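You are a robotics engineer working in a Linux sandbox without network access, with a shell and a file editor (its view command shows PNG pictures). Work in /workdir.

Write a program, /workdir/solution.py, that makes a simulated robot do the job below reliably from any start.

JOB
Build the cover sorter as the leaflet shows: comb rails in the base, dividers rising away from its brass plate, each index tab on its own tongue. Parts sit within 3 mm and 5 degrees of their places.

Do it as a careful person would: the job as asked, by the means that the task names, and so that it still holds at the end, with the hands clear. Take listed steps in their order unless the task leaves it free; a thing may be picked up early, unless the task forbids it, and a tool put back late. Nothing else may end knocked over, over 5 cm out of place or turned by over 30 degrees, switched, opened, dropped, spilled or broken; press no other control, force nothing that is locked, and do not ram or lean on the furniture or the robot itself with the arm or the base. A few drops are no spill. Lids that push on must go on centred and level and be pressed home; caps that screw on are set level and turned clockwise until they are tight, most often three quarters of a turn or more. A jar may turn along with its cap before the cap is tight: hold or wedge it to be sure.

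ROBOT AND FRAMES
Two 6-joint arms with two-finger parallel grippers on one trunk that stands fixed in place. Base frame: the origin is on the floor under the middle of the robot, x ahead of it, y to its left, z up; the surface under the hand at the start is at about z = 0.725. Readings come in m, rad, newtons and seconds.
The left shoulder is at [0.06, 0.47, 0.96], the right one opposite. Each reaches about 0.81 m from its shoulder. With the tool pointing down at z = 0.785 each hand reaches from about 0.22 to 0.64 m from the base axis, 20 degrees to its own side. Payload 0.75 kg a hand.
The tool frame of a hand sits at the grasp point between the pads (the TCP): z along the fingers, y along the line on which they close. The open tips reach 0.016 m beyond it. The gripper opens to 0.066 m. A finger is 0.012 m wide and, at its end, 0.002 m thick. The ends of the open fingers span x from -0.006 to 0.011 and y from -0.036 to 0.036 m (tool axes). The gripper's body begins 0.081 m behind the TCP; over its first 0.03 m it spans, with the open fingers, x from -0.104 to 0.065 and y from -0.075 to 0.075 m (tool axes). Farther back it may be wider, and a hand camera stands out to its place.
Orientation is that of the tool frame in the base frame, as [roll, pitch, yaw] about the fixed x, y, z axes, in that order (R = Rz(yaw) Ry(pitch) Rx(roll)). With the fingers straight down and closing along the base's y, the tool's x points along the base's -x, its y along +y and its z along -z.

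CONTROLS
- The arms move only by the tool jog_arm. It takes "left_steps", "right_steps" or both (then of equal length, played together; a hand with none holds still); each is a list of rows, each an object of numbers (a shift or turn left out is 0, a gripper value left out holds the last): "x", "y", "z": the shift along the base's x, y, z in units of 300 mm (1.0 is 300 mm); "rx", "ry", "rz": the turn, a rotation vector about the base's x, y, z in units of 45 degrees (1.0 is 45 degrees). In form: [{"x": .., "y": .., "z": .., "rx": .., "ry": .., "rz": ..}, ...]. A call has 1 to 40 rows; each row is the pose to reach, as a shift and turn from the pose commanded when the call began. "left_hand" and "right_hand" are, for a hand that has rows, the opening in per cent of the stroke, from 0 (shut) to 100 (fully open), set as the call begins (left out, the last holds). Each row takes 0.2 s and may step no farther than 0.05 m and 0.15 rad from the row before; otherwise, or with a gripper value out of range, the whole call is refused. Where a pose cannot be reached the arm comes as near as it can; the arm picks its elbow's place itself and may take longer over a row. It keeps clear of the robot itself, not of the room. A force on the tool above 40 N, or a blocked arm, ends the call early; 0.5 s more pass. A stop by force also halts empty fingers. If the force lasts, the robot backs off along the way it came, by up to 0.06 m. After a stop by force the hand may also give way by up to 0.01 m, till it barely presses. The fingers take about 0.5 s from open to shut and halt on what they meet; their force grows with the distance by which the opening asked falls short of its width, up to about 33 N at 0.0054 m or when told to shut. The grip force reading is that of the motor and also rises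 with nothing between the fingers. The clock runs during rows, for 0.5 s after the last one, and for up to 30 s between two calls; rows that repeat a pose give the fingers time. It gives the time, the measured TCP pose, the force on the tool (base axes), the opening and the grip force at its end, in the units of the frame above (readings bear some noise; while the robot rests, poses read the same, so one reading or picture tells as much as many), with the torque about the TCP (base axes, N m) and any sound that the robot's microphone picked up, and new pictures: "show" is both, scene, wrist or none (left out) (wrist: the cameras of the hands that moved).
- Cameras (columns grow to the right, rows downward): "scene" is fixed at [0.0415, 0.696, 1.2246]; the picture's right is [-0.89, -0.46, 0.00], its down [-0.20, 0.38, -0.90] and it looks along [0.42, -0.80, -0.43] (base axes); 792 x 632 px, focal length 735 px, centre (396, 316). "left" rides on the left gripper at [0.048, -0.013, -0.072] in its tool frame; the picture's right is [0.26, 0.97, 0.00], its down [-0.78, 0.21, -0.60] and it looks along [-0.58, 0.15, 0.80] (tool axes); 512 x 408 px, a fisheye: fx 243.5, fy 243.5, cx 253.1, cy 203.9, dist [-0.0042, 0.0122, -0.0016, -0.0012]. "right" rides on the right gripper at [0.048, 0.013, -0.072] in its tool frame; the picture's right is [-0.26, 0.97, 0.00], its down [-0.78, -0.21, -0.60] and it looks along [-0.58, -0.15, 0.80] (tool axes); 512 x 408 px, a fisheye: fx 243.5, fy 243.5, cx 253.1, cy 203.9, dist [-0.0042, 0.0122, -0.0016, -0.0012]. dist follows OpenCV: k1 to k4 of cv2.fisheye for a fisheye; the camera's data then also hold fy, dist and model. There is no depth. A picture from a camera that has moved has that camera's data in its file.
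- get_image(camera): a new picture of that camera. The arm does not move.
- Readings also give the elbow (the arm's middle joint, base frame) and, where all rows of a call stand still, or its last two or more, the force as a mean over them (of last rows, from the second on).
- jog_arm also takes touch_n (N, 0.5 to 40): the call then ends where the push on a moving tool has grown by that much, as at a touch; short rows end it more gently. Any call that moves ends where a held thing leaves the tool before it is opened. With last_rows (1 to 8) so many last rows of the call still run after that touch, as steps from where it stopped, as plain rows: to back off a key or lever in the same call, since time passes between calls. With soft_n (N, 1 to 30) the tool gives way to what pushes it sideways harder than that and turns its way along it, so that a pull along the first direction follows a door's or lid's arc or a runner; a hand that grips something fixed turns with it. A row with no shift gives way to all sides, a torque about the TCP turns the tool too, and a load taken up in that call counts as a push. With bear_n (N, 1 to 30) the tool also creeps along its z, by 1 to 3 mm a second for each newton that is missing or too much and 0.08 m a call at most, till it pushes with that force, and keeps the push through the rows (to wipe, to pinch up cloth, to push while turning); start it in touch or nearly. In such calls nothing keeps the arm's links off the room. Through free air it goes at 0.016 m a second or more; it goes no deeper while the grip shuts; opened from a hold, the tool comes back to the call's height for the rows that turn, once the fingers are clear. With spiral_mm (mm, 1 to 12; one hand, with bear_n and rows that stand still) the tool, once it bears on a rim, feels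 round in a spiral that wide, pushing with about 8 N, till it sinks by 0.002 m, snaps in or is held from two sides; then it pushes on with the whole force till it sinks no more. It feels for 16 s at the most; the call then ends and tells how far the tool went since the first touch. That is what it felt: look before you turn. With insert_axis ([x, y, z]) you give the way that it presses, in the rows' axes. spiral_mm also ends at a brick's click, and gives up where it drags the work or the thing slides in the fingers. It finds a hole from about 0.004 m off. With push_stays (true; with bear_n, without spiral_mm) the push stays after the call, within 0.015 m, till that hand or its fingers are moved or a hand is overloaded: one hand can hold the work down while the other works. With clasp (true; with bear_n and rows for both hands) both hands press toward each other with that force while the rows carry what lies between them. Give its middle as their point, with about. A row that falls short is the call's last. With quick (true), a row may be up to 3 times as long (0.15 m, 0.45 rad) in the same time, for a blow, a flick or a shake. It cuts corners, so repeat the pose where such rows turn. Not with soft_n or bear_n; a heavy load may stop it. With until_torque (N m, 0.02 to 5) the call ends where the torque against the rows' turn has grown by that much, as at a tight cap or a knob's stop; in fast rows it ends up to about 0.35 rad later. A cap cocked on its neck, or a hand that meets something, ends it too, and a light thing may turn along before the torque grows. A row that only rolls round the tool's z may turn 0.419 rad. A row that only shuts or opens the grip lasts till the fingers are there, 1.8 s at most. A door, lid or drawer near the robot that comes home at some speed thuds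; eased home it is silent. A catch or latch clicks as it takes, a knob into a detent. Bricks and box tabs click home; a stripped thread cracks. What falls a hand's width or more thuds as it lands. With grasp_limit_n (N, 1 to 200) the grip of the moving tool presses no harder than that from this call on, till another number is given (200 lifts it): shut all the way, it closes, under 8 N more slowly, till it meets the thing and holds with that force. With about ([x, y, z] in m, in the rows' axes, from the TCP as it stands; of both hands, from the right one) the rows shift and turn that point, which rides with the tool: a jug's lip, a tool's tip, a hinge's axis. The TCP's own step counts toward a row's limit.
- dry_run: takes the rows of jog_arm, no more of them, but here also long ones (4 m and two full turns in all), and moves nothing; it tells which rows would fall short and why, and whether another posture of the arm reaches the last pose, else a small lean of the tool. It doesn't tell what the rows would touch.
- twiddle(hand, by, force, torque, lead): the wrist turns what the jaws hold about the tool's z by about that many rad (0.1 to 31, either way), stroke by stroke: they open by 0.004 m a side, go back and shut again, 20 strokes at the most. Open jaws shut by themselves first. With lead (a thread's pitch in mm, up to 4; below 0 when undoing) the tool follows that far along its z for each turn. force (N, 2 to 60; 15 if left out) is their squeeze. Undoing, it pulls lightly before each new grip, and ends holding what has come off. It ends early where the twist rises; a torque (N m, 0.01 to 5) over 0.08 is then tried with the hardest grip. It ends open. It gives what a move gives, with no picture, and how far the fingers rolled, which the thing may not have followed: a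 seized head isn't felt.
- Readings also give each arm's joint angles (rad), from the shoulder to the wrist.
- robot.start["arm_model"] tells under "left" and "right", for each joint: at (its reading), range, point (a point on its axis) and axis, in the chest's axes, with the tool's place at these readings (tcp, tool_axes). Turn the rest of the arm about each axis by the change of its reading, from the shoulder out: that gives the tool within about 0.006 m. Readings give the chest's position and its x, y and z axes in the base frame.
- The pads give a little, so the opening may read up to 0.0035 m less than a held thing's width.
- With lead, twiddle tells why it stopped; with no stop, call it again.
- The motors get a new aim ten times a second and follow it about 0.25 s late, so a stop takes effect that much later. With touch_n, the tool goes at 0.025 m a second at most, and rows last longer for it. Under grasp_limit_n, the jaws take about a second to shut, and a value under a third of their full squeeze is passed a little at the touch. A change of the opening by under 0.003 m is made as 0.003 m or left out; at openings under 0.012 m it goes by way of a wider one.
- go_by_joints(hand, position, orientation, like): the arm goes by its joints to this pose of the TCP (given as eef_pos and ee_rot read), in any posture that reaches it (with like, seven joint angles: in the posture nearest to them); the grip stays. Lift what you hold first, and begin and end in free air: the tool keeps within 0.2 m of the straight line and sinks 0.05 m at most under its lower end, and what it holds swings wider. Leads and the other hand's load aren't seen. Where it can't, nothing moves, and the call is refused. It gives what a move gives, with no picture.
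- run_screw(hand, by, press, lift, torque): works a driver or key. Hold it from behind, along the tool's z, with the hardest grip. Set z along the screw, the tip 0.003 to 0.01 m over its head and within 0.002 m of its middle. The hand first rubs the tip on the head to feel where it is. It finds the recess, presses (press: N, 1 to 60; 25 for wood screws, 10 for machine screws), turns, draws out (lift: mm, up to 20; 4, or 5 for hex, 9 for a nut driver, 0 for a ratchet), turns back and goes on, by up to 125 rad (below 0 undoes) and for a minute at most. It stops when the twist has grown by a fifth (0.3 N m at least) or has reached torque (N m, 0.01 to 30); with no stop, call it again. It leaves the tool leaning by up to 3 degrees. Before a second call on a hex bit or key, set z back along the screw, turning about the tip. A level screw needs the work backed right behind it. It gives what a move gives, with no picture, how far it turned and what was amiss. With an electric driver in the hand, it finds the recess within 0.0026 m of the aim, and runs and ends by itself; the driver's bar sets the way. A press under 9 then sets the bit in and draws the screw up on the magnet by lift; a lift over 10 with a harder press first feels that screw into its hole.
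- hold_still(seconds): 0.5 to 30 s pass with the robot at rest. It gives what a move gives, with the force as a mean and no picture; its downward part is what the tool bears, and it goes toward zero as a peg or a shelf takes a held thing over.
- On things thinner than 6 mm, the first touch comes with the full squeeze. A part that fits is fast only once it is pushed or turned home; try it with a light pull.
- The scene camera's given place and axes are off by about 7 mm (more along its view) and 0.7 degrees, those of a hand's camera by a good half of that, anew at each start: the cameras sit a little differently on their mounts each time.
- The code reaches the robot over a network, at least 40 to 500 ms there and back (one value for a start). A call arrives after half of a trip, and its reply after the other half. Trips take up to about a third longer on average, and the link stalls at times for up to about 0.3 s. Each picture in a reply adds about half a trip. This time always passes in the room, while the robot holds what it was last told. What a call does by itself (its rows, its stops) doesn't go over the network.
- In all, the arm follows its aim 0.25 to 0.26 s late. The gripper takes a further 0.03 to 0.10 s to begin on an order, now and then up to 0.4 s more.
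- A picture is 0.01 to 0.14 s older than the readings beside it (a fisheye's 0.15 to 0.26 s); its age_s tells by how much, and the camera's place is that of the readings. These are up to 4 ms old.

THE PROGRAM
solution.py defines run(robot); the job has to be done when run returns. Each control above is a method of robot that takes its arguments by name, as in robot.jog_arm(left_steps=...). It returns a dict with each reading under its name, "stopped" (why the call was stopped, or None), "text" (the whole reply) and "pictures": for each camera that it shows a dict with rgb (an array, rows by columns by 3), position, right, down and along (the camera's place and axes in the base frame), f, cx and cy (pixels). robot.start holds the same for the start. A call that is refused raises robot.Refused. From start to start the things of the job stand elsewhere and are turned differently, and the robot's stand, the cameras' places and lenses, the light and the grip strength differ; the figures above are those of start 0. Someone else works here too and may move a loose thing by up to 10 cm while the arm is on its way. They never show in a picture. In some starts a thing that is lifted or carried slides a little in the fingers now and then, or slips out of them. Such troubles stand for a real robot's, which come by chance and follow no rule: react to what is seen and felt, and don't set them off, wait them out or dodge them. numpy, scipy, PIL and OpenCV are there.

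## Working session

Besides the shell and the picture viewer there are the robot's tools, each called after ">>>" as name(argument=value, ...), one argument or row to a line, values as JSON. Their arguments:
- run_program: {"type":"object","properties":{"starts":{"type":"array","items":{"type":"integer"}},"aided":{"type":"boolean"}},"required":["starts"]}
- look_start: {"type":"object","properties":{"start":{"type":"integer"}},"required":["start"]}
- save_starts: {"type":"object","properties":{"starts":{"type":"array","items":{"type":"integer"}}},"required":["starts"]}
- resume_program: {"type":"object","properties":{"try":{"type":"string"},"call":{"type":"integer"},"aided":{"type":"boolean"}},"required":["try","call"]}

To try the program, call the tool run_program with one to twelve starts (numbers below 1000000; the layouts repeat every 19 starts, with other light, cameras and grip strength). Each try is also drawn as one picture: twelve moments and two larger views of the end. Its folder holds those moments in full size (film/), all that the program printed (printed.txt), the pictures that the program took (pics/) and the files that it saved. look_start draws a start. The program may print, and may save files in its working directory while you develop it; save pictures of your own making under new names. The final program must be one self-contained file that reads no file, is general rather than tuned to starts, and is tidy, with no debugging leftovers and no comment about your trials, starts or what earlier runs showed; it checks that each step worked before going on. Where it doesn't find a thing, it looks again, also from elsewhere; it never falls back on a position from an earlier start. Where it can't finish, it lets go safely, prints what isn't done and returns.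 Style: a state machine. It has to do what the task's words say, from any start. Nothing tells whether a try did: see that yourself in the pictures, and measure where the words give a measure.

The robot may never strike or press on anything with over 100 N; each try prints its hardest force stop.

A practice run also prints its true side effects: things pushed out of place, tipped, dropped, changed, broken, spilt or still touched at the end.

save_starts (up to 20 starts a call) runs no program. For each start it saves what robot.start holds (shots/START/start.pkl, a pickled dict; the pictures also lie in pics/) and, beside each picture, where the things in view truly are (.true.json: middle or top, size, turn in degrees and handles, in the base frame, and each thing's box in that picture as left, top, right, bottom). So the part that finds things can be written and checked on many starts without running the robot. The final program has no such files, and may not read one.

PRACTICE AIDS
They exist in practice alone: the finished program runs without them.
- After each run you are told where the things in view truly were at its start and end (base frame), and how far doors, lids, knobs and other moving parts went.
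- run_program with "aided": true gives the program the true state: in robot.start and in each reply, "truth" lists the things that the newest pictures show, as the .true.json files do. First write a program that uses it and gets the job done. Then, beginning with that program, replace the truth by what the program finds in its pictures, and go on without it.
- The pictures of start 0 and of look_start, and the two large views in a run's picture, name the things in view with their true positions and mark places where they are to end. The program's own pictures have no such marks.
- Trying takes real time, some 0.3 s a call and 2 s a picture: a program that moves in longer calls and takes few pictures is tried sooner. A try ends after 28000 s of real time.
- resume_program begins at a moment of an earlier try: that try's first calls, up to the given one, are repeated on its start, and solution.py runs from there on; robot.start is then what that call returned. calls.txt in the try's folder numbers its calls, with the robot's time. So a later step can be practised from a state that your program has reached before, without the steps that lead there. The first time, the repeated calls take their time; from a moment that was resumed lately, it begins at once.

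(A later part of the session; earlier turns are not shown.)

```bash
cd /workdir; cat src/h_kit.py src/i_station.py
```

```text
# --------------------------------------------------------------------------------------
# The kit in the world: its parts, where they are, and where they belong
# --------------------------------------------------------------------------------------
SHIFT_ALLOWED, TURN_ALLOWED = 0.003, np.radians(5)
IN_RACK = (0.001, 0.001, 0.0003, 0.008, 0.001, 0.004)


class Part:
    """A part enters its place with two feet, 'span' apart; 'play' is how loosely it then sits."""

    def __init__(self, body, colour, grips=(), home=None, span=0.0, play=None):
        self.body, self.colour, self.grips, self.home, self.span, self.play = body, colour, grips, home, span, play
        self.is_tab = colour in TAB_COLOURS
        self.place = self.slot = self.lost_at = None


class Kit:
    def __init__(self, world):
        self.world = world
        self.base = self._body("base", base_shape())
        self.racks = (self._body("rail rack", block_shape(RAIL_RACK_SIZE)), self._body("divider rack", block_shape(DIVIDER_RACK_SIZE)))
        self.board = Part(self.base, "walnut")
        self.rails = [self._rail(side) for side in (-1, 1)]
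        self.dividers = [self._divider(rank) for rank in range(7)]
        self.tabs = [self._tab(rank) for rank in range(1, 7)]
        for k, rail in enumerate(self.rails):
            self._pack(rail, self.racks[0], (k - 0.5) * RAIL_RACK_PITCH)
        for k, rank in enumerate(RACK_ORDER):
            self._pack(self.dividers[rank], self.racks[1], (k - 3) * DIVIDER_RACK_PITCH)

    def _pack(self, part, rack, across):
        part.slot = Place(rack, pose((0, across, RACK_FLOOR)), rack.shape.bounds[1, 2] - RACK_FLOOR, toll=EASY)
        self.rest(part, part.slot, IN_RACK)

    def _body(self, name, shape):
        return self.world.add(name, shape, np.eye(4), None, np.full(6, 0.001))

    def _rail(self, side):
        (length, thickness, top), end_tooth = RAIL_SIZE, RAIL_SIZE[0] / 2 - 3 * SLOT_PITCH - SLOT_WIDTH / 2
        grips = plate_grips(top, thickness)
        for end in (-1, 1):
            grips += lying_grips(end * (length - end_tooth) / 2, top - 0.006, end_tooth, thickness, 65, NARROW_GAP)
        home = Place(self.base, upright(side * GROOVE_X, 0, BASE_SIZE[2] - GROOVE_DEPTH, np.pi / 2), GROOVE_DEPTH)
        return Part(self._body("comb rail", rail_shape()), "cherry", grips, home, length, (0.0004, 0.0004, 0.0002, 0.015, 0.001, 0.003))

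    def _divider(self, rank):
        along, top, tongue = (rank - 3) * SLOT_PITCH, DIVIDER_HEIGHTS[rank], TONGUE_X[rank]
        grips = plate_grips(top, DIVIDER_THICKNESS)
        if tongue is not None:
            grips += lying_grips(tongue, top + 0.8 * TONGUE_HEIGHT, TONGUE_WIDTH, DIVIDER_THICKNESS, 55, TAKING_GAP)
        slots = [(rail.body, (along, 0, RAIL_SIZE[2] - SLOT_DEPTH)) for rail in self.rails]
        home = Place(self.base, pose((0, along, BASE_SIZE[2])), 2 * SLOT_DEPTH, slots, either_way=tongue is None)
        return Part(self._body(f"divider {rank + 1}", divider_shape(rank)), "plywood", grips, home, 2 * GROOVE_X,
                    (0.0008, 0.0008, 0.0003, 0.015, 0.001, 0.004))

    def _tab(self, rank):
        colour, grips = TAB_COLOURS[rank], tab_grips() + lying_grips(0, 0.012, TAB_SIZE[0], TAB_SIZE[1], 135, TAKING_GAP)
        home = Place(self.dividers[rank].body, pose((TONGUE_X[rank], 0, DIVIDER_HEIGHTS[rank])), TONGUE_HEIGHT)
        return Part(self._body(f"{colour} tab", block_shape(TAB_SIZE)), colour, grips, home, 0.0, (0.0004, 0.0004, 0.0003, 0.02, 0.01, 0.03))

    def in_order(self):
        """The leaflet's order: rails, dividers from the back, the three back tabs, the three front tabs.

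        The rail farther from the left arm goes first, so that the other groove is free to hand it over in.
        """
        rails = sorted(self.rails, key=lambda rail: rail.home.pose()[1, 3])
        return rails + self.dividers[::-1] + self.tabs[3:] + self.tabs[:3]

    def to_do(self):
        return [part for part in self.in_order() if not self.sits(part)]

    def plates_in(self, board):
        return [part for part in self.rails + self.dividers if part.body.parent is board]

    def loose_tabs(self):
        return [tab for tab in self.tabs if tab.lost_at is None and tab.body.parent in (None, self.base)]

    def rest(self, part, place, spreads, turn=EITHER_WAY[0]):
        """A part stands in a place; only a divider that waits there may be told from its half turn."""
        part.place, part.body.present = place, True
        self.world.put(part.body, place.local @ turn if part in self.dividers[1:] else place.local, place.parent, spreads)

    def lose(self, part):
        self.world.attach(part.body, None)
        part.place, part.lost_at, part.body.present = None, part.body.pose(), False

    def regain(self, part):
        """A part that was found stands in a seat, or else lies loose."""
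        part.place, part.lost_at = Place(None, part.body.pose(), 0.0 if part.is_tab else part.home.depth), None
        for seat, turn in product([part.home] + self.free_seats(part), EITHER_WAY):
            off = inverse(seat.pose() @ turn) @ part.body.pose()
            leeway = (0.03 if seat.parent in self.racks else 0.003, 0.003, 0.003)
            if (np.abs(off[:3, 3]) < leeway).all() and turn_between(off, np.eye(4)) < 2 * TURN_ALLOWED:
                part.place = seat
                self.world.attach(part.body, seat.parent)
                if part not in self.dividers[1:]:
                    self.world.turn_frame(part.body, turn)
                return

    def sits(self, part):
        """Whether a part, as last seen, is at home."""
        if part.place is not part.home:
            return False
        middle = pose(part.body.shape.bounds.mean(axis=0))
        offs = [inverse(part.home.local @ turn @ middle) @ part.body.local @ middle for turn in part.home.turns]
        return any(np.linalg.norm(off[:3, 3]) < SHIFT_ALLOWED and turn_between(off, np.eye(4)) < TURN_ALLOWED for off in offs)

    def template(self, board):
        """What a rack or the base looks like from above, with the plates that are in it."""
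        plates = self.plates_in(board)
        colour = plates[-1].colour if plates else self.board.colour
        return piece_template([(board.shape, np.eye(4))] + [(part.body.shape, part.body.local) for part in plates
                                                            if part.colour == colour], colour)

    def free_seats(self, part):
        """The empty seats and rack slots of a part's fellows, in which it can wait to be gripped anew."""
        fellows = next(group for group in (self.rails, self.dividers, self.tabs) if part in group)
        seats = [fellow.home for fellow in fellows if fellow.home.parent.rides_on(self.base)]
        seats += [fellow.slot for fellow in fellows if fellow.slot and fellow.slot.parent.present]
        taken = [fellow.place for fellow in fellows] + [part.home]
        return [seat for seat in seats if seat not in taken]

    def apart_from_sorter(self, planner):
        return planner.obstacles([body for body in self.world.solids() if body.rides_on(self.base)])

    def built(self, base):
        """The shapes of the base with its rails and dividers, were it to stand at this pose."""
        return [(self.base.shape, base)] + [(part.body.shape, base @ part.home.local) for part in self.rails + self.dividers]


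# --------------------------------------------------------------------------------------
# Siting: the base is slid to where the arms reach all its seats
# --------------------------------------------------------------------------------------
def free_sites(kit, planner):
    """The poses to which the base can slide straight, tabs aside, and the room round it there."""
    here, outline = kit.base.pose(), kit.base.shape.points[kit.base.shape.strides >= 0.008]
    outline = outline[(outline[:, 2] > BASE_SIZE[2] - 0.001) & (np.abs(outline[:, :2]).max(axis=1) > 0.104)]
    sites = np.array([upright(here[0, 3] + 0.015 * ahead, here[1, 3] + 0.012 * aside, TABLE_Z, yaw_of(here) + 0.1 * turn)
                      for ahead, aside, turn in product(range(-16, 9), range(-6, 7), range(-2, 3))])
    front = transform_by_each(sites, outline)[..., 0].min(axis=1)
    sites = sites[front > min(planner.tabletop.edge, transform(here, outline)[:, 0].min() - 0.001)]
    obstacles = planner.obstacles([kit.base] + [part.body for part in kit.tabs + kit.plates_in(kit.base)])
    points = np.c_[outline, np.zeros(len(outline))]
    least = min(0.008, planner.clearance(here[None], points, obstacles)[0] - 0.001)
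    for share in (0.25, 0.5, 0.75, 1.0):
        room = planner.clearance(here + share * (sites - here), points, obstacles)
        sites, room = sites[room > least], room[room > least]
    return sites, room


def choose_site(kit, planner, reluctance):
    """The site at which what is left to do is easiest, if that outweighs the reluctance to slide."""
    def easiest(hand, part, home, start=None):
        """For each site, the cost of the best grip for a seat, and if given for a start as well."""
        total, tools = gather([grip for grip in part.grips if grip.cost < AWKWARD], "cost", "tool")
        for held in [(sites @ home)[:, None] @ tools] + ([] if start is None else [start @ tools]):
            total = total + shortfall(hand.arm.leeway(hand.arm.solve(held), held) - 0.04, 0.25)
        return total.min(axis=1)

    (sites, room), to_do, here = free_sites(kit, planner), kit.to_do(), kit.base.pose()
    left, right = planner.world.hands["left"], planner.world.hands["right"]
    costs = shortfall(room, AMPLE)
    for part in (part for part in kit.dividers if part in to_do):
        from_rack = [easiest(right, part, part.home.local @ turn, part.body.pose()) for turn in part.home.turns]
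        costs += 0.5 * np.minimum(12, np.min(from_rack, axis=0))
    rail_homes = [rail.home.local for rail in kit.rails if rail in to_do]
    tab_homes = [divider.home.local @ tab.home.local for divider, tab in zip(kit.dividers[1:], kit.tabs) if tab in to_do]
    for part, homes in ((kit.rails[0], rail_homes), (kit.tabs[0], tab_homes[:1] + tab_homes[1:][-1:])):
        if homes:
            by_left, by_right = ([easiest(hand, part, home) for home in homes] for hand in (left, right))
            handed_over = REGRIP + np.min(by_left, axis=0) + np.sum(by_right, axis=0)
            costs += np.minimum(50, np.min(by_left, axis=0) + np.minimum(np.max(by_left, axis=0), handed_over))
    slide = np.linalg.norm(sites[:, :2, 3] - here[:2, 3], axis=1) + 0.2 * np.linalg.norm(sites[:, :2, 0] - here[:2, 0], axis=1)
    return sites[np.argmin(costs + 3 * slide + reluctance * (slide > 0.001))]


def slide_toward(kit, planner, site):
    """The move that slides the base to a site or part of the way, by a lip or else by a low plate."""
    here, grips = kit.base.pose(), lip_grips()
    for part in kit.plates_in(kit.base)[:3]:
        grips += [Grip(part.body.local @ grip.tool, grip.width, grip.cost + 40 * grip.tool[2, 3]) for grip in part.grips if grip.cost < 2.2]
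    taking = planner.taking_costs(grips, here, 0.0, planner.obstacles([kit.base]))
    targets = [(Place(None, place, -HOVER), np.eye(4), 4.0 * thirds_left)
               for thirds_left, place in enumerate(between(here, site, np.inf, np.inf, 3)[::-1])]
    return planner.best_move(grips, taking, targets, kit.apart_from_sorter(planner))


def tab_in_the_way(kit, planner, tab, site):
    """Whether a tab stands where the base will slide, or would be hard to take beside the built sorter."""
    outline = transform(tab.body.pose(), tab.body.shape.points)
    if any(kit.base.shape.distance(transform(inverse(step), outline), 0.02).min() < 0.015
           for step in between(kit.base.pose(), site, 0.01, 0.05)):
        return True
    now = planner.obstacles([tab.body])
    later = planner.obstacles([tab.body, kit.base] + [part.body for part in kit.plates_in(kit.base)]) + kit.built(site)
    before, after = (min(costs.min() for costs in planner.taking_costs(tab.grips, tab.body.pose(), HOVER, obstacles).values())
                     for obstacles in (now, later))
    return after > before + 0.5


def move_aside(kit, planner, tab, site):
    """The move that takes a tab to a spot clear of the base's way and of the built sorter."""
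    now = planner.obstacles([tab.body])
    way = [(kit.base.shape, step) for step in between(kit.base.pose(), site, 0.03, 0.1)]
    bare = len(kit.plates_in(kit.base)) <= len(kit.rails)
    on_base = [Place(kit.base, upright(0, 0, BASE_SIZE[2], yaw)) for yaw in np.arange(4) * np.pi / 4 if bare]
    return planner.next_move(tab, planner.spots(now + way + kit.built(site), 2), on_base, [])


# --------------------------------------------------------------------------------------
# The robot: its hands move, look, take and let go, and the world keeps up with them
# --------------------------------------------------------------------------------------
PARKED = {"left": tool_pose((0.29, 0.38, 1.03), np.pi), "right": tool_pose((0.33, -0.39, 1.05), np.pi)}
FINGER_SPREAD = (0.0002, 0.0002, 0.0002, 0.001, 0.001, 0.001)
# How a held part may move, in the tool's axes: between two looks, as the jaws shut, and when it slides.
SLIP_SPREAD = (0.0005, 0, 0.0005, 0, 0.005, 0)
GRASP_SPREAD = (0.0007, 0.003, 0.0003, 0.03, 0.005, 0.02)
IN_HAND = (0.003, 0.0002, 0.004, 0.002, 0.04, 0.002)
IN_SEAT = (0.002, 0.001, 0.002, 0.02, 0.015, 0.005)
LEANING = (0.0005, 0.0003, 0.0005, 0.02, 0.002, 0.002)
NUDGED = on_table(0.002, 0.015)
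SEEING_RANGE = 0.5


class Trouble(Exception):
    """A step did not work out; maybe a body was lost from sight."""

    def __init__(self, text, lost=None):
        super().__init__(text)
        self.lost = lost


class Shot:
    """A camera's picture; a hand's comes with the readings at which it was taken."""

    def __init__(self, camera, data):
        self.camera, self.hand, self.picture = camera, camera.parent, Picture(data)
        self.joints = self.hand and self.hand.arm.joints
        self.report = {}

    def placed(self):
        """The picture, with its camera where it is now thought to have been."""
        self.picture.eye = self.hand.poses_at(self.joints) @ self.camera.local if self.hand else self.camera.local
        return self.picture


class Station:
    def __init__(self, robot):
        self.robot = robot
        self.world = World({name: Arm(name, robot.start) for name in PARKED})
        self.planner = Planner(self.world)
        self.hands = list(self.world.hands.values())
        self.reply = robot.start
        for hand in self.hands:
            mount = inverse(hand.arm.forward(hand.joints)) @ Picture(robot.start["pictures"][hand.name]).given_pose
            hand.camera = self.world.add("camera", None, mount, hand, MOUNT_SPREAD)
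            hand.fingers = self.world.add("fingers", None, np.eye(4), hand, FINGER_SPREAD)
            hand.drive = Drive(robot, hand.arm, self.listen)
        self.scene = self.world.add("camera", None, Picture(robot.start["pictures"]["scene"]).given_pose, None, TRIPOD_SPREAD)

    def listen(self, reply):
        self.reply = reply
        for hand in self.hands:
            hand.arm.read(reply)
        self.world.take_readings()

    def held_by(self, hand):
        return [body for body in self.world.solids() if body.parent is hand]

    def follow(self, hand, path, **options):
        if not hand.drive.in_step:
            hand.drive.get_in_step()
        reply = hand.drive.follow(path, **options)
        if self.held_by(hand) and hand.arm.opening < 0.002:
            body = self.held_by(hand)[0]
            raise Trouble(f"the {body.name} has slipped out of the fingers", body)
        if not hand.drive.in_step:
            raise Trouble(f"the {hand.name} arm was stopped ({reply['stopped'] or 'out of reach'})")

    def guide(self, hand, tool, step=0.008, **options):
        """Move the tool along a straight line."""
        self.follow(hand, hand.joints_for(np.array(between(hand.pose(), tool, step, 0.05))), **options)

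    def outline(self, hand, opening=0.0):
        """Points on a hand and on what it holds, in the tool's frame, each with the room that it needs."""
        held = [transform(body.local, body.shape.points[body.shape.strides >= 0.004]) for body in self.held_by(hand)]
        return np.concatenate([hand_points(max(hand.arm.opening, opening))] + [np.c_[points, np.full(len(points), 0.002)] for points in held])

    def travel(self, hand, tool, **options):
        """Move the tool, and what it holds, over everything that is in the way."""
        corners, room = self.planner.route(hand, hand.joints_for(tool), self.outline(hand, options.get("opening") or 0.0),
                                           self.planner.obstacles(self.held_by(hand)))
        if room < -AMPLE:
            raise Trouble(f"the {hand.name} hand has no free way")
        path = [hand.arm.joints]
        for corner in corners:
            start = path[-1]
            shares = np.linspace(0, 1, 3 + int(1.3 * np.abs((corner - start) / JOINT_STEPS).max()))[1:]
            path += [start + (corner - start) * share * share * (3 - 2 * share) for share in shares]
        self.follow(hand, path[1:], **options)

    def descend_on(self, board, hand, tool, **options):
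        """Travel to a pose among what stands on a board, after a look from above it: the board may have been moved."""
        top = max((body.corners()[:, 2].max() for body in self.world.solids() if body.rides_on(board)), default=TABLE_Z)
        rise = top - transform(tool, self.outline(hand)[:, :3])[:, 2].min()
        if rise > 0:
            self.travel(hand, hand.poses_at(hand.arm.raised(hand.joints_for(tool), rise + 0.01)), **options)
            self.look(hand)
        self.travel(hand, tool, **options)

    def park(self, hand):
        if np.linalg.norm(hand.pose()[:3, 3] - PARKED[hand.name][:3, 3]) > 0.04:
            self.travel(hand, PARKED[hand.name])

    def make_way_for(self, hand):
        for other in self.hands:
            if other is not hand:
                self.park(other)

    def _take(self, name, camera):
        data = (self.reply.get("pictures") or {}).get(name)
        return Shot(camera, data or self.robot.get_image(camera=name)["pictures"][name])

    def shoot(self, hand, show="wrist"):
        """Take a picture at rest; the empty fingers in it tell how the camera sits."""
        if not hand.drive.in_step:
            hand.drive.get_in_step()
        hand.drive.send([hand.drive.aim()], hold=0, show=show)
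        shot = self._take(hand.name, hand.camera)
        if not self.held_by(hand):
            hand.fingers.shape = finger_shape(hand.arm.opening)
            self.world.observe([(shot.picture, hand.camera)], [hand.fingers])
        shot.picture.blot([transform(inverse(hand.camera.local), piece) for piece in finger_pieces(hand.arm.opening)], 4)
        return shot

    def shoot_scene(self):
        shot = self._take("scene", self.scene)
        shot.picture.blot([transform(inverse(self.scene.local), piece) for hand in self.hands for piece in hand.pieces()], 4)
        self.world.loosen(self.scene, np.full(6, 1e-4))
        return shot

    @contextmanager
    def back_at(self, shot):
        """For a while, the world's arm stands as it did for a shot."""
        arm = (shot.hand or self.hands[0]).arm
        now, arm.joints = arm.joints, shot.joints if shot.hand else arm.joints
        self.world.take_readings()
        yield
        arm.joints = now
        self.world.take_readings()

    def study(self, shots, bodies, doubts=None, least=0.5):
        """Learn where some bodies are from a shot, new or old, and maybe the scene camera's of that moment."""
        with self.back_at(shots[0]):
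            return self.world.observe([(shot.picture, shot.camera) for shot in shots], bodies, doubts, least)

    def nearby(self, shot):
        eye = shot.placed().eye[:3, 3]
        return [body for body in self.world.solids() if np.linalg.norm(body.pose()[:3, 3] - eye) < SEEING_RANGE]

    def look(self, hand, needed=None, doubts=None):
        """Learn from new pictures. What is needed or in doubt is also sought a little way off; the first has to be seen.

        A laden board that is in plain view has to fit, too.
        """
        shot, needed = self.shoot(hand, "both"), needed or {}
        for body in self.held_by(hand):
            self.world.loosen(body, in_own_axes(body.local, SLIP_SPREAD))
        shot.report = self.study([shot, self.shoot_scene()], self.nearby(shot), {**(doubts or {}), **needed})
        boards = [body.root() for body in self.world.solids() if body.root() is not body]
        for body in sorted(shot.report, key=lambda body: body.slots.start):
            share, count = shot.report[body]
            if body in needed and share < (0.3 if body.parent is hand else 0.5) or body in boards and count >= 100 and share < 0.4:
                raise Trouble(f"the {body.name} is not where it should be", body)
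        return shot
```

```bash
cd /workdir; cat src/j_scout.py src/k_seating.py src/e_motion.py
```

```text
# --------------------------------------------------------------------------------------
# Scouting: pictures from above, and the kit found in them
# --------------------------------------------------------------------------------------
# Where each hand looks from: x, y, z, and the heading and lean of the tool in degrees.
LOOKOUTS = {
    "left": ((0.34, 0.06, 1.04, 180, -8), (0.27, 0.12, 1.02, 180, 5), (0.42, 0.16, 1.03, 180, -20),
             (0.48, 0.32, 1.03, 180, -20), (0.38, 0.36, 1.03, 180, -5)),
    "right": ((0.36, -0.10, 1.06, 180, -8), (0.38, -0.26, 1.08, 180, -8), (0.42, -0.26, 1.08, 90, 0)),
}
GOOD_FIT = 0.62
BRASS_HALF_WIDTH = 0.035
TAB_MARKS = ((TAB_SIZE[1] / 2, 0.019, EY), (-TAB_SIZE[1] / 2, 0.019, -EY), (0, 0, -EZ))


class Scout:
    def __init__(self, station, kit):
        self.station, self.world, self.kit = station, station.world, kit
        self.shots = []
        self.rounds = 0

    def _keep(self, shot):
        """What the hand holds will have moved on by the time the picture is searched."""
        held = self.station.held_by(shot.hand)
        shot.picture.blot([transform(inverse(shot.camera.pose()), body.corners()) for body in held], 4)
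        self.shots.append(shot)

    def survey(self):
        """Take new pictures of the table, each round from somewhat other places."""
        self.shots = []
        for hand in self.station.hands:
            self.station.make_way_for(hand)
            for *place, heading, lean in LOOKOUTS[hand.name]:
                x, y, turn = self.world.random.uniform(-1, 1, 3) * min(self.rounds, 1)
                tool = tool_pose(place + 0.03 * np.array((x, y, 0)), np.radians(heading + 25 * turn), np.radians(lean))
                if hand.arm.leeway(hand.arm.solve(tool)) > 0:
                    self.station.travel(hand, tool, opening=None if self.station.held_by(hand) else FULL_OPENING)
                    self._keep(self.station.shoot(hand))
        self.rounds += 1

    def look_closer(self, point, direction, distance=0.22):
        """Add a near shot of a point, from about this direction."""
        station = self.station
        hand, tool = station.planner.viewpoint([hand for hand in station.hands if not station.held_by(hand)], point, direction, distance)
        if hand is not None:
            station.make_way_for(hand)
            station.travel(hand, tool, opening=FULL_OPENING)
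            self._keep(station.look(hand))

    def _best_shots(self, body, count):
        """The shots that show the most of a body's edges."""
        def shown(shot):
            picture = shot.placed()
            pixels, seen = picture.view(transform(body.pose(), body.shape.points[::8]))
            return seen.sum() / np.linalg.norm(body.pose()[:3, 3] - picture.eye[:3, 3])

        return sorted(self.shots, key=shown, reverse=True)[:count]

    def review(self, bodies):
        """What has been found tells more exactly from where each picture was taken."""
        for shot in self._best_shots(bodies[0], len(self.shots)):
            self.station.study([shot], [body for body in self.station.nearby(shot) if body.root() in bodies])

    def _fit(self, body, shots, doubt=None):
        """The share of the edges of a body, and of what rides on it, that these shots bear out."""
        shares, counts = np.array([self.station.study([shot], [], {body: doubt}, 0.4)[body] for shot in shots]).T
        return shares @ counts / max(counts.sum(), 1)

    def _still_there(self, body):
        return body.present and self._settle(body, [partial(self._fit, body, self._best_shots(body, 3), NUDGED)])

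    def _settle(self, body, trials):
        """Keep the best of some trials, each of which sets a body down and returns how well it fits."""
        before, was_present, best = self.world.snapshot(), body.present, (GOOD_FIT, None)
        body.present = True
        for trial in trials:
            best = max(best, (trial(), self.world.snapshot()), key=lambda outcome: outcome[0])
            self.world.restore(before)
        self.world.restore(best[1] or before)
        body.present = was_present or best[1] is not None
        return best[1] is not None

    def _try_at(self, body, place, spreads):
        self.world.put(body, place, None, spreads)
        return self._fit(body, self._best_shots(body, 3))

    def _try_base_in(self, shot, place):
        """The place is trusted as the camera saw it, wherever that camera truly was."""
        base = self.kit.base
        with self.station.back_at(shot):
            self.world.put(base, inverse(shot.picture.eye) @ place, shot.camera, (0.012, 0.012, 0.04, 0.1, 0.1, 0.06))
            self.world.attach(base, None)
        self.world.impose(base, None, upright(*base.pose()[:2, 3], TABLE_Z, yaw_of(base.pose())), on_table(1, 1))
        return self._fit(base, [shot] + [other for other in self._best_shots(base, 3) if other is not shot][:2])

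    def find_base(self):
        """A base that was known before is taken to have turned by less than a quarter turn."""
        base, found = self.kit.base, []
        if not self._still_there(base):
            template, yaws = self.kit.template(base), yaw_of(base.pose()) + np.arange(-np.pi / 2, np.pi / 2, 0.05)
            for shot in self.shots:
                found += [(score, shot, place) for score, place in Overview([shot.placed()]).match(template, yaws, 2)]
            found.sort(key=lambda match: -match[0])
            if not self._settle(base, [partial(self._try_base_in, shot, place) for _, shot, place in found[:5]]):
                return False
        self.review([base])
        return True

    def _brass(self, side):
        """The evidence that the middle of the base's front or back is yellower than its flanks."""
        along = np.linspace(-0.09, 0.09, 61)
        middle, flanks = np.abs(along) < BRASS_HALF_WIDTH - 0.006, np.abs(along) > BRASS_HALF_WIDTH + 0.007
        face = np.array([(x, side * (BASE_SIZE[1] / 2 + 0.001), z) for z in (0.006, 0.012) for x in along])
        evidence = 0.0
        for shot in self.shots:
            picture = shot.placed()
            pixels, seen = picture.view(transform(self.kit.base.pose(), face), self.world.solids())
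            on_plate, beside = seen & np.tile(middle, 2), seen & np.tile(flanks, 2)
            if on_plate.sum() > 10 and beside.sum() > 10:
                run, rise = pixels[31] - pixels[29], pixels[91] - pixels[30]
                expected = min(0.26, 0.07 + 0.1 * abs(np.linalg.det((run, rise))) / np.linalg.norm(run))
                yellow = picture.lookup(picture.tints(), pixels) @ (-0.55, -1)
                evidence += (np.median(yellow[on_plate]) - np.median(yellow[beside]) - expected / 2) * expected / 0.055 ** 2
        return evidence

    def find_front(self):
        """Turn the base's frame so that the brass plate is at its front; look closer till that is plain."""
        base, looks = self.kit.base, Counter()
        while True:
            evidence = {side: self._brass(side) for side in (-1, 1)}
            if abs(evidence[-1] - evidence[1]) > 10 or sum(looks.values()) == 4:
                break
            side = min(evidence, key=lambda side: (looks[side], side * base.pose()[0, 1]))
            looks[side] += 1
            self.look_closer(transform(base.pose(), (0, side * (BASE_SIZE[1] / 2 + 0.002), BASE_SIZE[2] / 2)),
                             base.pose()[:3, :3] @ (0, side, 0.9))
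        if evidence[1] > evidence[-1]:
            self.world.turn_frame(base, EITHER_WAY[1])
        return abs(evidence[-1] - evidence[1]) > 4

    def _overview(self, sought):
        return Overview([shot.placed() for shot in self.shots], [body for body in self.world.solids() if not body.rides_on(sought)])

    def find_rack(self, rack):
        if self._still_there(rack):
            return True
        matches = self._overview(rack).match(self.kit.template(rack), np.arange(0, 2 * np.pi, 0.05), 8)
        return self._settle(rack, [partial(self._try_at, rack, place, on_table(0.005, 0.04)) for _, place in matches])

    def _colour_of(self, body):
        """The colour that a block's faces clearly show, if any."""
        points, normals = body.shape.face_points()
        votes = Counter()
        for shot in self._best_shots(body, 3):
            picture, placed = shot.placed(), transform(body.pose(), points)
            pixels, seen = picture.view(placed, self.world.solids())
            to_eye = transform(inverse(body.pose()), picture.eye[:3, 3]) - points
            weights = seen * np.maximum(0, (to_eye * normals).sum(axis=1)) / np.linalg.norm(to_eye, axis=1) ** 3
            votes.update({colour: weights @ picture.likeness(colour, pixels) for colour in ("table", *TAB_COLOURS[1:])})
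        (colour, most), (_, second) = votes.most_common(2)
        return colour if most > 1.15 * second else None

    def _try_part_at(self, part, place, spreads):
        fit = self._try_at(part.body, place, spreads)
        return fit if not part.is_tab or self._colour_of(part.body) == part.colour else 0.0

    def _tab_matches(self, tab):
        matches = self._overview(tab.body).match(tab_template(tab.body.shape, tab.colour), np.arange(0, np.pi, 0.15), 6)
        return [place for score, place in matches if score > matches[0][0] - 0.2]

    def find_tab(self, tab):
        if self._still_there(tab.body):
            return True
        self.world.attach(tab.body, None)
        found = self._settle(tab.body, [partial(self._try_part_at, tab, place, on_table(0.003, 0.15)) for place in self._tab_matches(tab)])
        if tab.body.present:
            tab.place = Place(None, tab.body.pose())
        return found

    def _fallen(self, part, near, count=6000):
        """Guesses at how a part lies: a tab anyhow, where its colour is; a plate the more astray the farther it fell."""
        random, shape = self.world.random, part.body.shape
        if part.is_tab:
            points = random.choice([place[:3, 3] for place in [near] + self._tab_matches(part)], count)
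            return tumbled(shape, shape.bounds.mean(axis=0), points, 0.012 * random.standard_normal((count, 3)),
                           random.uniform(0, np.pi, count), random.choice((0, np.pi / 2), count), random.choice(LEVELS[:2], count))
        astray = max(1.0, (near[2, 3] - TABLE_Z - 0.03) / 0.04)
        return tumbled(shape, np.zeros(3), near[:3, 3], astray * random.standard_t(3, (count, 3)) * (0.005, 0.018, 0),
                       yaw_of(near) + 0.05 * astray * random.standard_t(2, count),
                       np.clip(random.uniform(-2, 2, count) * astray, -np.pi / 2, np.pi / 2), random.choice(LEVELS[::2], count))

    def _search_near(self, part, near):
        """Look closely from all round; the seats thereabouts and the likeliest ways to lie compete."""
        body, known, first = part.body, self.world.solids(), len(self.shots)
        point = np.r_[near[:2, 3], TABLE_Z + body.shape.bounds[1, 2] / 2]
        for angle in self.world.random.uniform(0, np.pi) + np.arange(3) * 2 * np.pi / 3:
            self.look_closer(point, np.array((np.cos(angle), np.sin(angle), 1.2)), 0.2 + 0.3 * part.span)
        remainders = [Remainder(shot.placed(), known, part.colour) for shot in self.shots[first:] or self.shots]
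        turns = (0.03, 0.03, 0.03) if part.is_tab else (0.03, 0.015, 0.015)
        trials = [partial(self._try_part_at, part, place, (0.002, 0.002, 0.002, *turns))
                  for place in likeliest_poses(body.shape, self._fallen(part, near), remainders, known, self.world.random)]
        trials += [partial(self._try_part_at, part, seat.pose() @ turn, (0.001 + 0.04 * part.span, 0.001, 0.001, *np.multiply(turns, 0.5)))
                   for seat, turn in product([part.home] + self.kit.free_seats(part), EITHER_WAY)
                   if np.linalg.norm(seat.pose()[:2, 3] - point[:2]) < 0.07]
        return self._settle(body, trials)

    def _marks(self, body, place):
        """How uneven a tab looks where, at this pose, it would have its lettering and its socket."""
        total = 0.0
        for shot, (y, z, normal) in product(self._best_shots(body, 3), TAB_MARKS):
            picture, line = shot.placed(), transform(place, [(x, y, z) for x in np.linspace(-0.012, 0.012, 25)])
            pixels, seen = picture.view(line, self.world.solids())
            to_eye = picture.eye[:3, 3] - line[12]
            facing = place[:3, :3] @ normal @ to_eye / np.linalg.norm(to_eye)
            unevenness = np.log(picture.lookup(picture.features[..., 0], pixels) + 20).std()
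            total += seen.all() * max(0.0, facing - 0.2) * (min(unevenness, 0.15) - 0.04)
        return total

    def find_lost(self, part):
        """Search where a part was last known to be, and for a tab also where there is its colour."""
        hints = [] if part.lost_at is None else [part.lost_at]
        if part.is_tab:
            matches = self._tab_matches(part)
            hints = matches[:1] + hints + matches[1:2]
        if not any(self._search_near(part, near) for near in hints):
            return False
        if part.is_tab:
            flipped = part.body.pose() @ pose(EZ * TAB_SIZE[2], rotation(EX * np.pi))
            self.world.put(part.body, max(part.body.pose(), flipped, key=partial(self._marks, part.body)), None, np.repeat((0.001, 0.03), 3))
        self.kit.regain(part)
        return True


# --------------------------------------------------------------------------------------
# Seating: a held part is lined up by eye, lowered, and lifted and tried again where it catches
# --------------------------------------------------------------------------------------
HOME = 0.002


class Seating:
    """The lead foot is the one on the camera's side; offsets and heights are that foot's, from its goal.

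    They count in a seat's own axes, and on a plain spot in the room's.
    """

    def __init__(self, station, part, move):
        self.station, self.world, self.part, self.move, self.hand = station, station.world, part, move, move.hand
        self.side = np.sign(inverse(part.body.local)[0, 0]) or 1.0
        self.foot = pose(EX * self.side * part.span / 2, None if move.place.depth else move.goal()[:3, :3].T)

    def offset(self):
        """The lead foot's offset along and across the part, its height, and the other foot's."""
        seen = inverse(self.move.goal() @ self.foot) @ self.part.body.pose() @ self.foot
        return np.r_[seen[:3, 3] * (self.side, 1, 1), transform(seen, -2 * self.foot[:3, 3])[2]]

    def wanted(self, along, across, height, trailing=None):
        tilt = 0 if trailing is None else self.side * (trailing - height) / self.part.span
        return self.move.goal() @ self.foot @ pose((along * self.side, across, height), rotation(EY * tilt)) @ inverse(self.foot)

    def bring(self, place, step=0.004, **options):
        self.station.guide(self.hand, place @ inverse(self.part.body.local), step, **options)

    def look(self):
        """The part may have slid in the fingers, and what it goes into may have been nudged."""
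        needed, doubts, place = {self.part.body: in_own_axes(self.part.body.local, IN_HAND)}, {}, self.move.place
        if place.parent is not None:
            needed[place.parent.root()] = NUDGED
            self.world.loosen(place.parent.root(), on_table(0.0002, 0.0007))
            for body in [place.parent] * (place.parent.parent is not None) + [body for body, _ in place.supports]:
                self.world.loosen(body, (0.0001, 0.0001, 0, 0.004, 0, 0))
                doubts[body] = LEANING
        self.station.look(self.hand, needed, doubts)

    def line_up(self, along, across, height, trailing=None, within=0.0005, rounds=5):
        """Correct by the readings until the lead foot is where it is wanted."""
        for _ in range(rounds):
            place = self.wanted(along, across, height, trailing)
            off = inverse(place @ self.foot) @ self.part.body.pose() @ self.foot
            if np.abs(off[:2, 3]).max() < within and abs(off[2, 3]) < 0.002 and abs(yaw_of(off)) * self.part.span < 3 * within:
                return
            self.bring(place)

    def lower(self, along, across, height, trailing=None, stride=0.004):
        """Go down in strides for as long as the part follows."""
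        level = self.offset()[2]
        rise = 0 if trailing is None else trailing - height
        while level > height + 1e-4:
            level = max(height, level - stride)
            self.bring(self.wanted(along, across, level, level + rise if rise else None), 0.002, steady=True)
            if self.offset()[2] > level + 0.0035:
                return False
        return True

    @staticmethod
    def dither(attempt):
        """Offsets along and across that try the aim first, and then wind outward round it."""
        return 0.0009 * np.sqrt(max(attempt - 1, 0)) * np.array((1.3 * np.sin(2.4 * attempt), np.cos(2.4 * attempt)))

    def seat_rail(self):
        """One corner goes into the groove first, and is pushed to the groove's end; then the rail is levelled."""
        gate, rise = GROOVE_DEPTH, 0.009
        self.line_up(-0.003, 0, gate + 0.008, gate + 0.008 + rise, 0.001)
        for attempt in range(12):
            across = self.dither(attempt)[1]
            self.look()
            self.line_up(-0.003, across, gate + 0.002, gate + 0.002 + rise)
            self.lower(-0.003, across, 0.002, 0.002 + rise)
            self.look()
            if self.offset()[2] < gate - 0.003:
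                for along in (0.0005, 0.002):
                    self.bring(self.wanted(along, 0, 0.001, 0.001 + rise), 0.001, steady=True)
                for trailing in (0.006, 0.002, -0.002, -0.002):
                    self.bring(self.wanted(0.001, 0, min(trailing, -0.001), trailing), 0.002, steady=True)
                self.look()
                if self.offset()[2:].max() < HOME:
                    return
            self.bring(self.wanted(-0.002, 0, gate + 0.005, gate + 0.005 + rise))
        raise Trouble("the rail does not go into its groove")

    def seat_plainly(self, gates):
        """Level through each gate in turn; what sticks beyond the last one is eased up and lowered again."""
        self.line_up(0, 0, gates[0] + 0.008, None, 0.001)
        attempts = dict.fromkeys(gates + (0.0,), 0)
        while max(attempts.values()) < 14:
            self.look()
            height = self.offset()[2:].max()
            gate = max(gate for gate in attempts if not gate or height > gate - 0.003)
            if height < HOME or not gate and attempts[gate] > 2:
                return
            along, across = self.dither(attempts[gate])
            attempts[gate] += 1
            if gate:
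                self.line_up(along, across, 0.003 + (np.clip(height, gate, gate + 0.008) if attempts[gate] > 1 else gate))
            else:
                self.line_up(0, 0, height + 0.002, rounds=2)
            if not gate or self.lower(along, across, gate - 0.007):
                self.lower(0, 0, max([other + 0.004 for other in gates if other < gate], default=-0.002))
            if self.offset()[2:].max() > HOME:
                self.hand.drive.relax()
        raise Trouble(f"the {self.part.body.name} does not go in")

    def set_down(self):
        self.line_up(0, 0, 0.005, None, 0.002)
        self.lower(0, 0, -0.003, None, 0.003)


# --------------------------------------------------------------------------------------
# Motion. A joint rests within a band round its aim; the aim is led by that much.
# --------------------------------------------------------------------------------------
SAG_UNLOADED = np.array([0, 0.005, 0, 0, -0.001, 0])
SAG_PER_LOAD = np.array([0, 0.0024, 0.0017, 0, 0.009, 0])
BAND_UNLOADED = np.array([0.0022, 0.0056, 0.003, 0.0025, 0.003, 0.0025])
BAND_PER_LOAD = np.array([0, 0.0018, 0.001, 0, 0.003, 0])
LONGEST_SPAN = 0.602
JOINT_STEPS = np.array([0.05, 0.055, 0.08, 0.12, 0.11, 0.13])


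class Drive:
    """Moves one arm through jog_arm and keeps track of what was commanded."""

    def __init__(self, robot, arm, listener):
        self.robot, self.arm, self.listener = robot, arm, listener
        self.command = arm.forward(arm.joints)
        self.in_step = False
        self.trim = np.zeros((2, 6))
        self.last_run = np.zeros(6)

    def aim(self):
        return self.arm.solve(self.command)

    def band(self, joints):
        """The leads with which the joints slide backward and forward."""
        loads = self.arm.loads(joints)
        sag, width = SAG_UNLOADED + SAG_PER_LOAD * loads, BAND_UNLOADED + BAND_PER_LOAD * np.abs(loads)
        return self.trim[0] - sag - width, self.trim[1] - sag + width

    def get_in_step(self):
        """Make the commanded pose a known one; only in free air."""
        target = self.arm.forward(self.arm.joints + np.mean(self.band(self.arm.joints), axis=0))
        like = np.insert(self.arm.joints * self.arm.signs, 2, 0)
        self.listener(self.robot.go_by_joints(
            hand=self.arm.name, position=target[:3, 3].tolist(), like=like.tolist(),
            orientation=Rotation.from_matrix(target[:3, :3]).as_euler("xyz").tolist()))
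        self.command, self.in_step = target, True

    def send(self, aims, hold=1, opening=None, show=None):
        """Command these joint vectors one after the other. Returns the reply of the last call."""
        poses, last = [], self.command
        for target in self.arm.forward(np.array(aims)):
            wrist = self.arm.wrist(target)
            target[:3, 3] -= wrist * max(0, 1 - LONGEST_SPAN / np.linalg.norm(wrist))
            poses += between(last, target, 0.045, 0.14)
            last = target
        poses += [last] * hold
        while poses:
            count = next((k for k, target in enumerate(poses[:40]) if turn_between(self.command, target) > 2.8), 40)
            batch, poses = poses[:count], poses[count:]
            arguments = {self.arm.name + "_steps": [self._row(target) for target in batch]}
            if opening is not None:
                arguments[self.arm.name + "_hand"] = float(np.clip(100 * opening / FULL_OPENING, 0, 100))
            if show and not poses:
                arguments["show"] = show
            reply = self.robot.jog_arm(**arguments)
            self.command = batch[-1]
            self.listener(reply)
            if reply["stopped"] or "out of reach" in reply["text"]:
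                self.command, self.in_step = self.arm.forward(self.arm.joints), False
                break
        return reply

    def _row(self, target):
        shift = (target[:3, 3] - self.command[:3, 3]) / 0.3
        turn = rotation_vector(target[:3, :3] @ self.command[:3, :3].T) / (np.pi / 4)
        return dict(zip(("x", "y", "z", "rx", "ry", "rz"), np.r_[shift, turn].tolist()))

    def follow(self, path, steady=False, **options):
        """Lead the joints along a path of readings.

        A steady move carries on with the leads that the last one left, so pushes add up;
        any other starts afresh, and learns from where the joints come to rest.
        """
        first, last, aims, run = self.arm.joints, self.arm.joints, [], np.zeros(6)
        backward, forward = self.band(last)
        share = (self.aim() - last - backward) / (forward - backward)
        least, most = 0, 1
        if steady:
            least = np.where(self.last_run < -0.001, share, np.minimum(0, share))
            most = np.where(self.last_run > 0.001, share, np.maximum(1, share))
        for joints in path:
            step, last = joints - last, joints
            run = np.where(step * run < 0, 0, run) + step
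            share = np.clip(share + step / 0.003, np.minimum(least, most), np.maximum(least, most))
            backward, forward = self.band(joints)
            aims.append(joints + backward + share * (forward - backward))
        reply = self.send(aims, **options)
        self.last_run = np.where((self.arm.joints - first) * run > 0, self.arm.joints - first, 0)
        if self.in_step and not steady:
            miss = np.clip(last - self.arm.joints, -0.006, 0.006)
            self.trim += 0.15 * miss * np.array([run < -0.015, run > 0.015])
        return reply

    def back_off(self, shift, **options):
        """Shift the tool, whether or not the commanded pose is known."""
        self.send([self.arm.solve(pose(shift) @ self.command)], **options)

    def relax(self, **options):
        """Aim at where the arm is, so that it presses on nothing."""
        self.last_run = np.zeros(6)
        return self.send([self.arm.joints + np.mean(self.band(self.arm.joints), axis=0)], **options)
```

```bash
cd /workdir; ls dev; cat dev/trace.py dev/e12.py dev/e12a.py dev/logwrap.py
```

```text
ML0.npy
a.png
a1.py
a10.py
a11.py
a12.py
a13.py
a14.py
a2.py
a3.py
a4.py
a5.py
a6.py
a7.py
a8.py
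a9.py
b.png
body.pkl
c1.py
c2.py
c3.py
dv.py
e1.py
e10.py
e11.py
e12.py
e12a.py
e2.py
e3.py
e3b.py
e4.py
e5.py
e6.py
e7.py
e8.py
e9.py
ed.py
fing.pkl
judge.py
k003.pkl
k008.pkl
k008b.pkl
kin.py
lay.py
logwrap.py
m1.png
m2.png
mkcases.py
mont.py
p1.py
p2.py
p3.py
plot.py
replay.py
rp.py
rs.py
slips.py
stats.py
sv.py
t1.py
t10.py
t11.py
t12.py
t13.py
t14.py
t15.py
t2.py
t20.py
t21.py
t22.py
t23.py
t24.py
t25.py
t26.py
t27.py
t28.py
t29.py
t3.py
t4.py
t5.py
t6.py
t7.py
t8.py
t9.py
trace.py
v0.py
v1.py
xlib.py


# ---- dev tracing ----
TR=[]; STOP_AFTER=globals().get('STOP_AFTER'); EV=[]
def _note(st,*a): TR.append('%d %.0f '%(len(getattr(st.robot,'log',[]))-1,st.reply.get('clock',0))+' '.join(str(x) for x in a))
def _mm(v): return '['+' '.join('%.1f'%(1000*x) for x in v)+']'
def _truth_err(st,body,ref):
    """estimate minus truth of a body's centre relative to a reference body, in the body's axes"""
    T=st.reply.get('truth')
    if not T or ref is None: return ''
    def pick(b):
        c=transform(b.pose(),b.shape.bounds.mean(axis=0)); key='base' if b.name=='base' else b.name.split()[0] if 'tab' in b.name else 'divider' if 'divider' in b.name else 'rail'
        C=[t for t in T if key in t['name'] and abs(t['size'][2]-np.ptp(b.shape.bounds[:,2]))<0.004+0.2*(key not in('divider',))]
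        if not C: return None
        t=min(C,key=lambda t:np.linalg.norm(t['centre']-c)); return c-t['centre']
    a,b=pick(body),pick(ref)
    return '' if a is None or b is None else 'ERR'+_mm((a-b)@body.pose()[:3,:3])
def _wrap_state(name):
    f=getattr(Builder,name)
    def g(s):
        global _B; _B=s
        try: r=f(s)
        except Exception as e:
            _note(s.station,name.upper(),'TROUBLE',repr(e)); EV.append(TR[-1]); raise
        ex=''
        if name in('choose','site','replan') and r in(State.APPROACH,State.CARRY):
            m=s.move; ex='%s %s grip %s cost %.1f home %s goal %s %.0f'%(s.part.body.name,m.hand.name,_mm(m.grip.tool[:3,3])+str(np.round(m.grip.tool[:3,2],2)),m.cost,m.place is s.part.home,_mm(m.goal()[:3,3]),np.degrees(yaw_of(m.goal())))
        if name in('approach','grasp','lift','carry'):
            o=s.move.grip.tool; d=inverse(o)@inverse(s.part.body.pose())@s.move.hand.pose(); ex='tool off %s %s w %.1f'%(_mm(d[:3,3]),_mm(rotation_vector(d)),1000*s.move.hand.arm.opening)
        if name in('slide','survey'): ex='base %s %.1f'%(_mm(s.kit.base.pose()[:3,3]),np.degrees(yaw_of(s.kit.base.pose())))
        if name=='release' and s.move.place.parent is not None:
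            d=inverse(s.part.place.local)@s.part.body.local; ex='rest %s %s %s'%(_mm(d[:3,3]),_mm(rotation_vector(d)),_truth_err(s.station,s.part.body,s.kit.base))
        _note(s.station,name.upper(),'->',r.name,ex)
        if name=='choose' and STOP_AFTER and STOP_AFTER(s): return State.DONE
        return r
    setattr(Builder,name,g)
for _s in State:
    if hasattr(Builder,_s.name.lower()): _wrap_state(_s.name.lower())
_bring=Seating.bring
def _b(s,place,*a,**k):
    _bring(s,place,*a,**k); g=inverse(s.move.goal()); w=transform(g@place,s.foot[:3,3])-s.foot[:3,3]; d=inverse(place)@s.part.body.pose()
    _note(s.station,'   steady' if k.get('steady') else '   bring ',_mm(w*(s.side,1,1)),'got',_mm(s.offset()),'rot',_mm(rotation_vector(d)))
Seating.bring=_b
_slook=Seating.look
def _l(s,*a,**k):
    r=_slook(s,*a,**k); _note(s.station,'   look -> ',_mm(s.offset()),'yaw %.1f'%(1000*yaw_of(inverse(s.move.goal())@s.part.body.pose())),'sd',_mm(s.world.spread(s.part.body,s.move.place.parent)),_truth_err(s.station,s.part.body,_B.kit.base)); return r
Seating.look=_l
def _short(b): return b.name.replace('divider ','d').replace(' tab','').replace('comb ','').replace(' rack','R')
_lf=World._likeliest_fit; _FITS=[]
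def _lf2(s,views,piece,frame,spreads):
    r=_lf(s,views,piece,frame,spreads)
    if r[1] and frame.name!='fingers': _FITS.append('%s%s:'%(_short(frame),'!' if r[2].any() else '')+'+'.join('%s%d/%d'%('s'*(x.camera.parent is None),100*x.agreement.mean(),len(x.pixels)) for x in r[1]))
    return r
World._likeliest_fit=_lf2
_study=Station.study
def _st(s,shots,bodies,doubts=None,least=0.5):
    _FITS.clear(); r=_study(s,shots,bodies,doubts,least)
    if least==0.5 or shots[0].hand is None: _note(s,'      fit',' '.join(_FITS))
    return r
Station.study=_st
_tb_=Builder.track_base
def _t(s,*a):
    _tb_(s,*a); _note(s.station,'   base',_mm(s.kit.base.pose()[:3,3]),'%.1f'%np.degrees(yaw_of(s.kit.base.pose())),'hand',_mm(s.move.hand.pose()[:3,3]),'w %.1f'%(1000*s.move.hand.arm.opening))
Builder.track_base=_t
_sn=Scout._search_near
def _sn2(s,part,near):
    fits=[]; f0=s._try_part_at
    def f(p,place,sp): fits.append(f0(p,place,sp)); return fits[-1]
    s._try_part_at=f
    try: ok=_sn(s,part,near)
    finally: del s._try_part_at
    _note(s.station,'   search',part.body.name,_mm(near[:3,3]),ok,np.round(fits,2),_mm(part.body.pose()[:3,3]),'up',np.round(part.body.pose()[:3,2],2)); return ok
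Scout._search_near=_sn2
_run0=run
def run(robot):
    try: _run0(robot)
    finally: open('trace.txt','w').write('\n'.join(TR)+'\n')


# forced drops within the real job: DROP(builder, rng) gives the victims
_lift0=Builder.lift
def _lift(s):
    st,hand,body=s.station,s.move.hand,s.part.body
    if not hasattr(s,'_victims'):
        s._rnd=np.random.default_rng(int(1e5*abs(s.kit.base.pose()[0,3]))); s._victims=DROP(s,s._rnd)
    if s.part not in s._victims or s.move.place.parent is None: return _lift0(s)
    s._victims.remove(s.part); s.part.place=None
    h=s._rnd.uniform(.028,.05) if s._rnd.random()<.7 else s._rnd.uniform(.06,.1)
    st.guide(hand,pose(EZ*h)@hand.pose(),.005); sg=s._rnd.choice((-1,1))
    off=pose((0,0,.026))@pose((0,0,0),rotation(EX*sg*.3))@pose((0,0,-.026)) if s.part.is_tab else pose((0,sg*.005,0))
    if hand.arm.leeway(hand.joints_for(body.pose()@off@inverse(body.local)))>0: st.guide(hand,body.pose()@off@inverse(body.local),.005)
    hand.drive.relax(opening=s.move.grip.width+.006,hold=3); print('dropped',body.name,round(h*1000))
    st.guide(hand,pose(EZ*.03)@hand.pose()); hand.drive.relax(opening=0,hold=3)
    st.guide(hand,hand.pose()); return State.CARRY
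Builder.lift=_lift

DROP=lambda s,r:[s.kit.tabs[k] for k in r.permutation(6)[:3]]


import pickle as _pickle, time as _time, traceback as _tb, resource as _res
class _Logged:
    def __init__(s, robot):
        s._r = robot; s.start = robot.start; s.Refused = robot.Refused; s.log = []; s._f = open('log.pkl', 'wb'); s._put(('start', {}, robot.start))
    def _put(s, e):
        s.log.append(None); r = dict(e[2])
        if r.get('pictures'): r['pictures'] = {c: dict(p, rgb=cv2.imencode('.png', np.ascontiguousarray(p['rgb']), [cv2.IMWRITE_PNG_COMPRESSION, 1])[1]) for c, p in r['pictures'].items()}
        _pickle.dump((e[0], e[1], r), s._f); s._f.flush()
    def __getattr__(s, name):
        f = getattr(s._r, name)
        def call(**k):
            try: r = f(**k)
            except s.Refused as e:
                s._put((name, k, {'refused': str(e)})); raise
            s._put((name, k, r)); return r
        return call
_real_run = run
def run(robot):
    w = _Logged(robot); t0 = _time.time()
    try: _real_run(w)
    except Exception: open('error.txt','w').write(_tb.format_exc()); print(_tb.format_exc()[-160:])
    finally: print('wall %.0f cpu %.0f MB %d' % (_time.time() - t0, _time.process_time(), _res.getrusage(0).ru_maxrss // 1024))
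```

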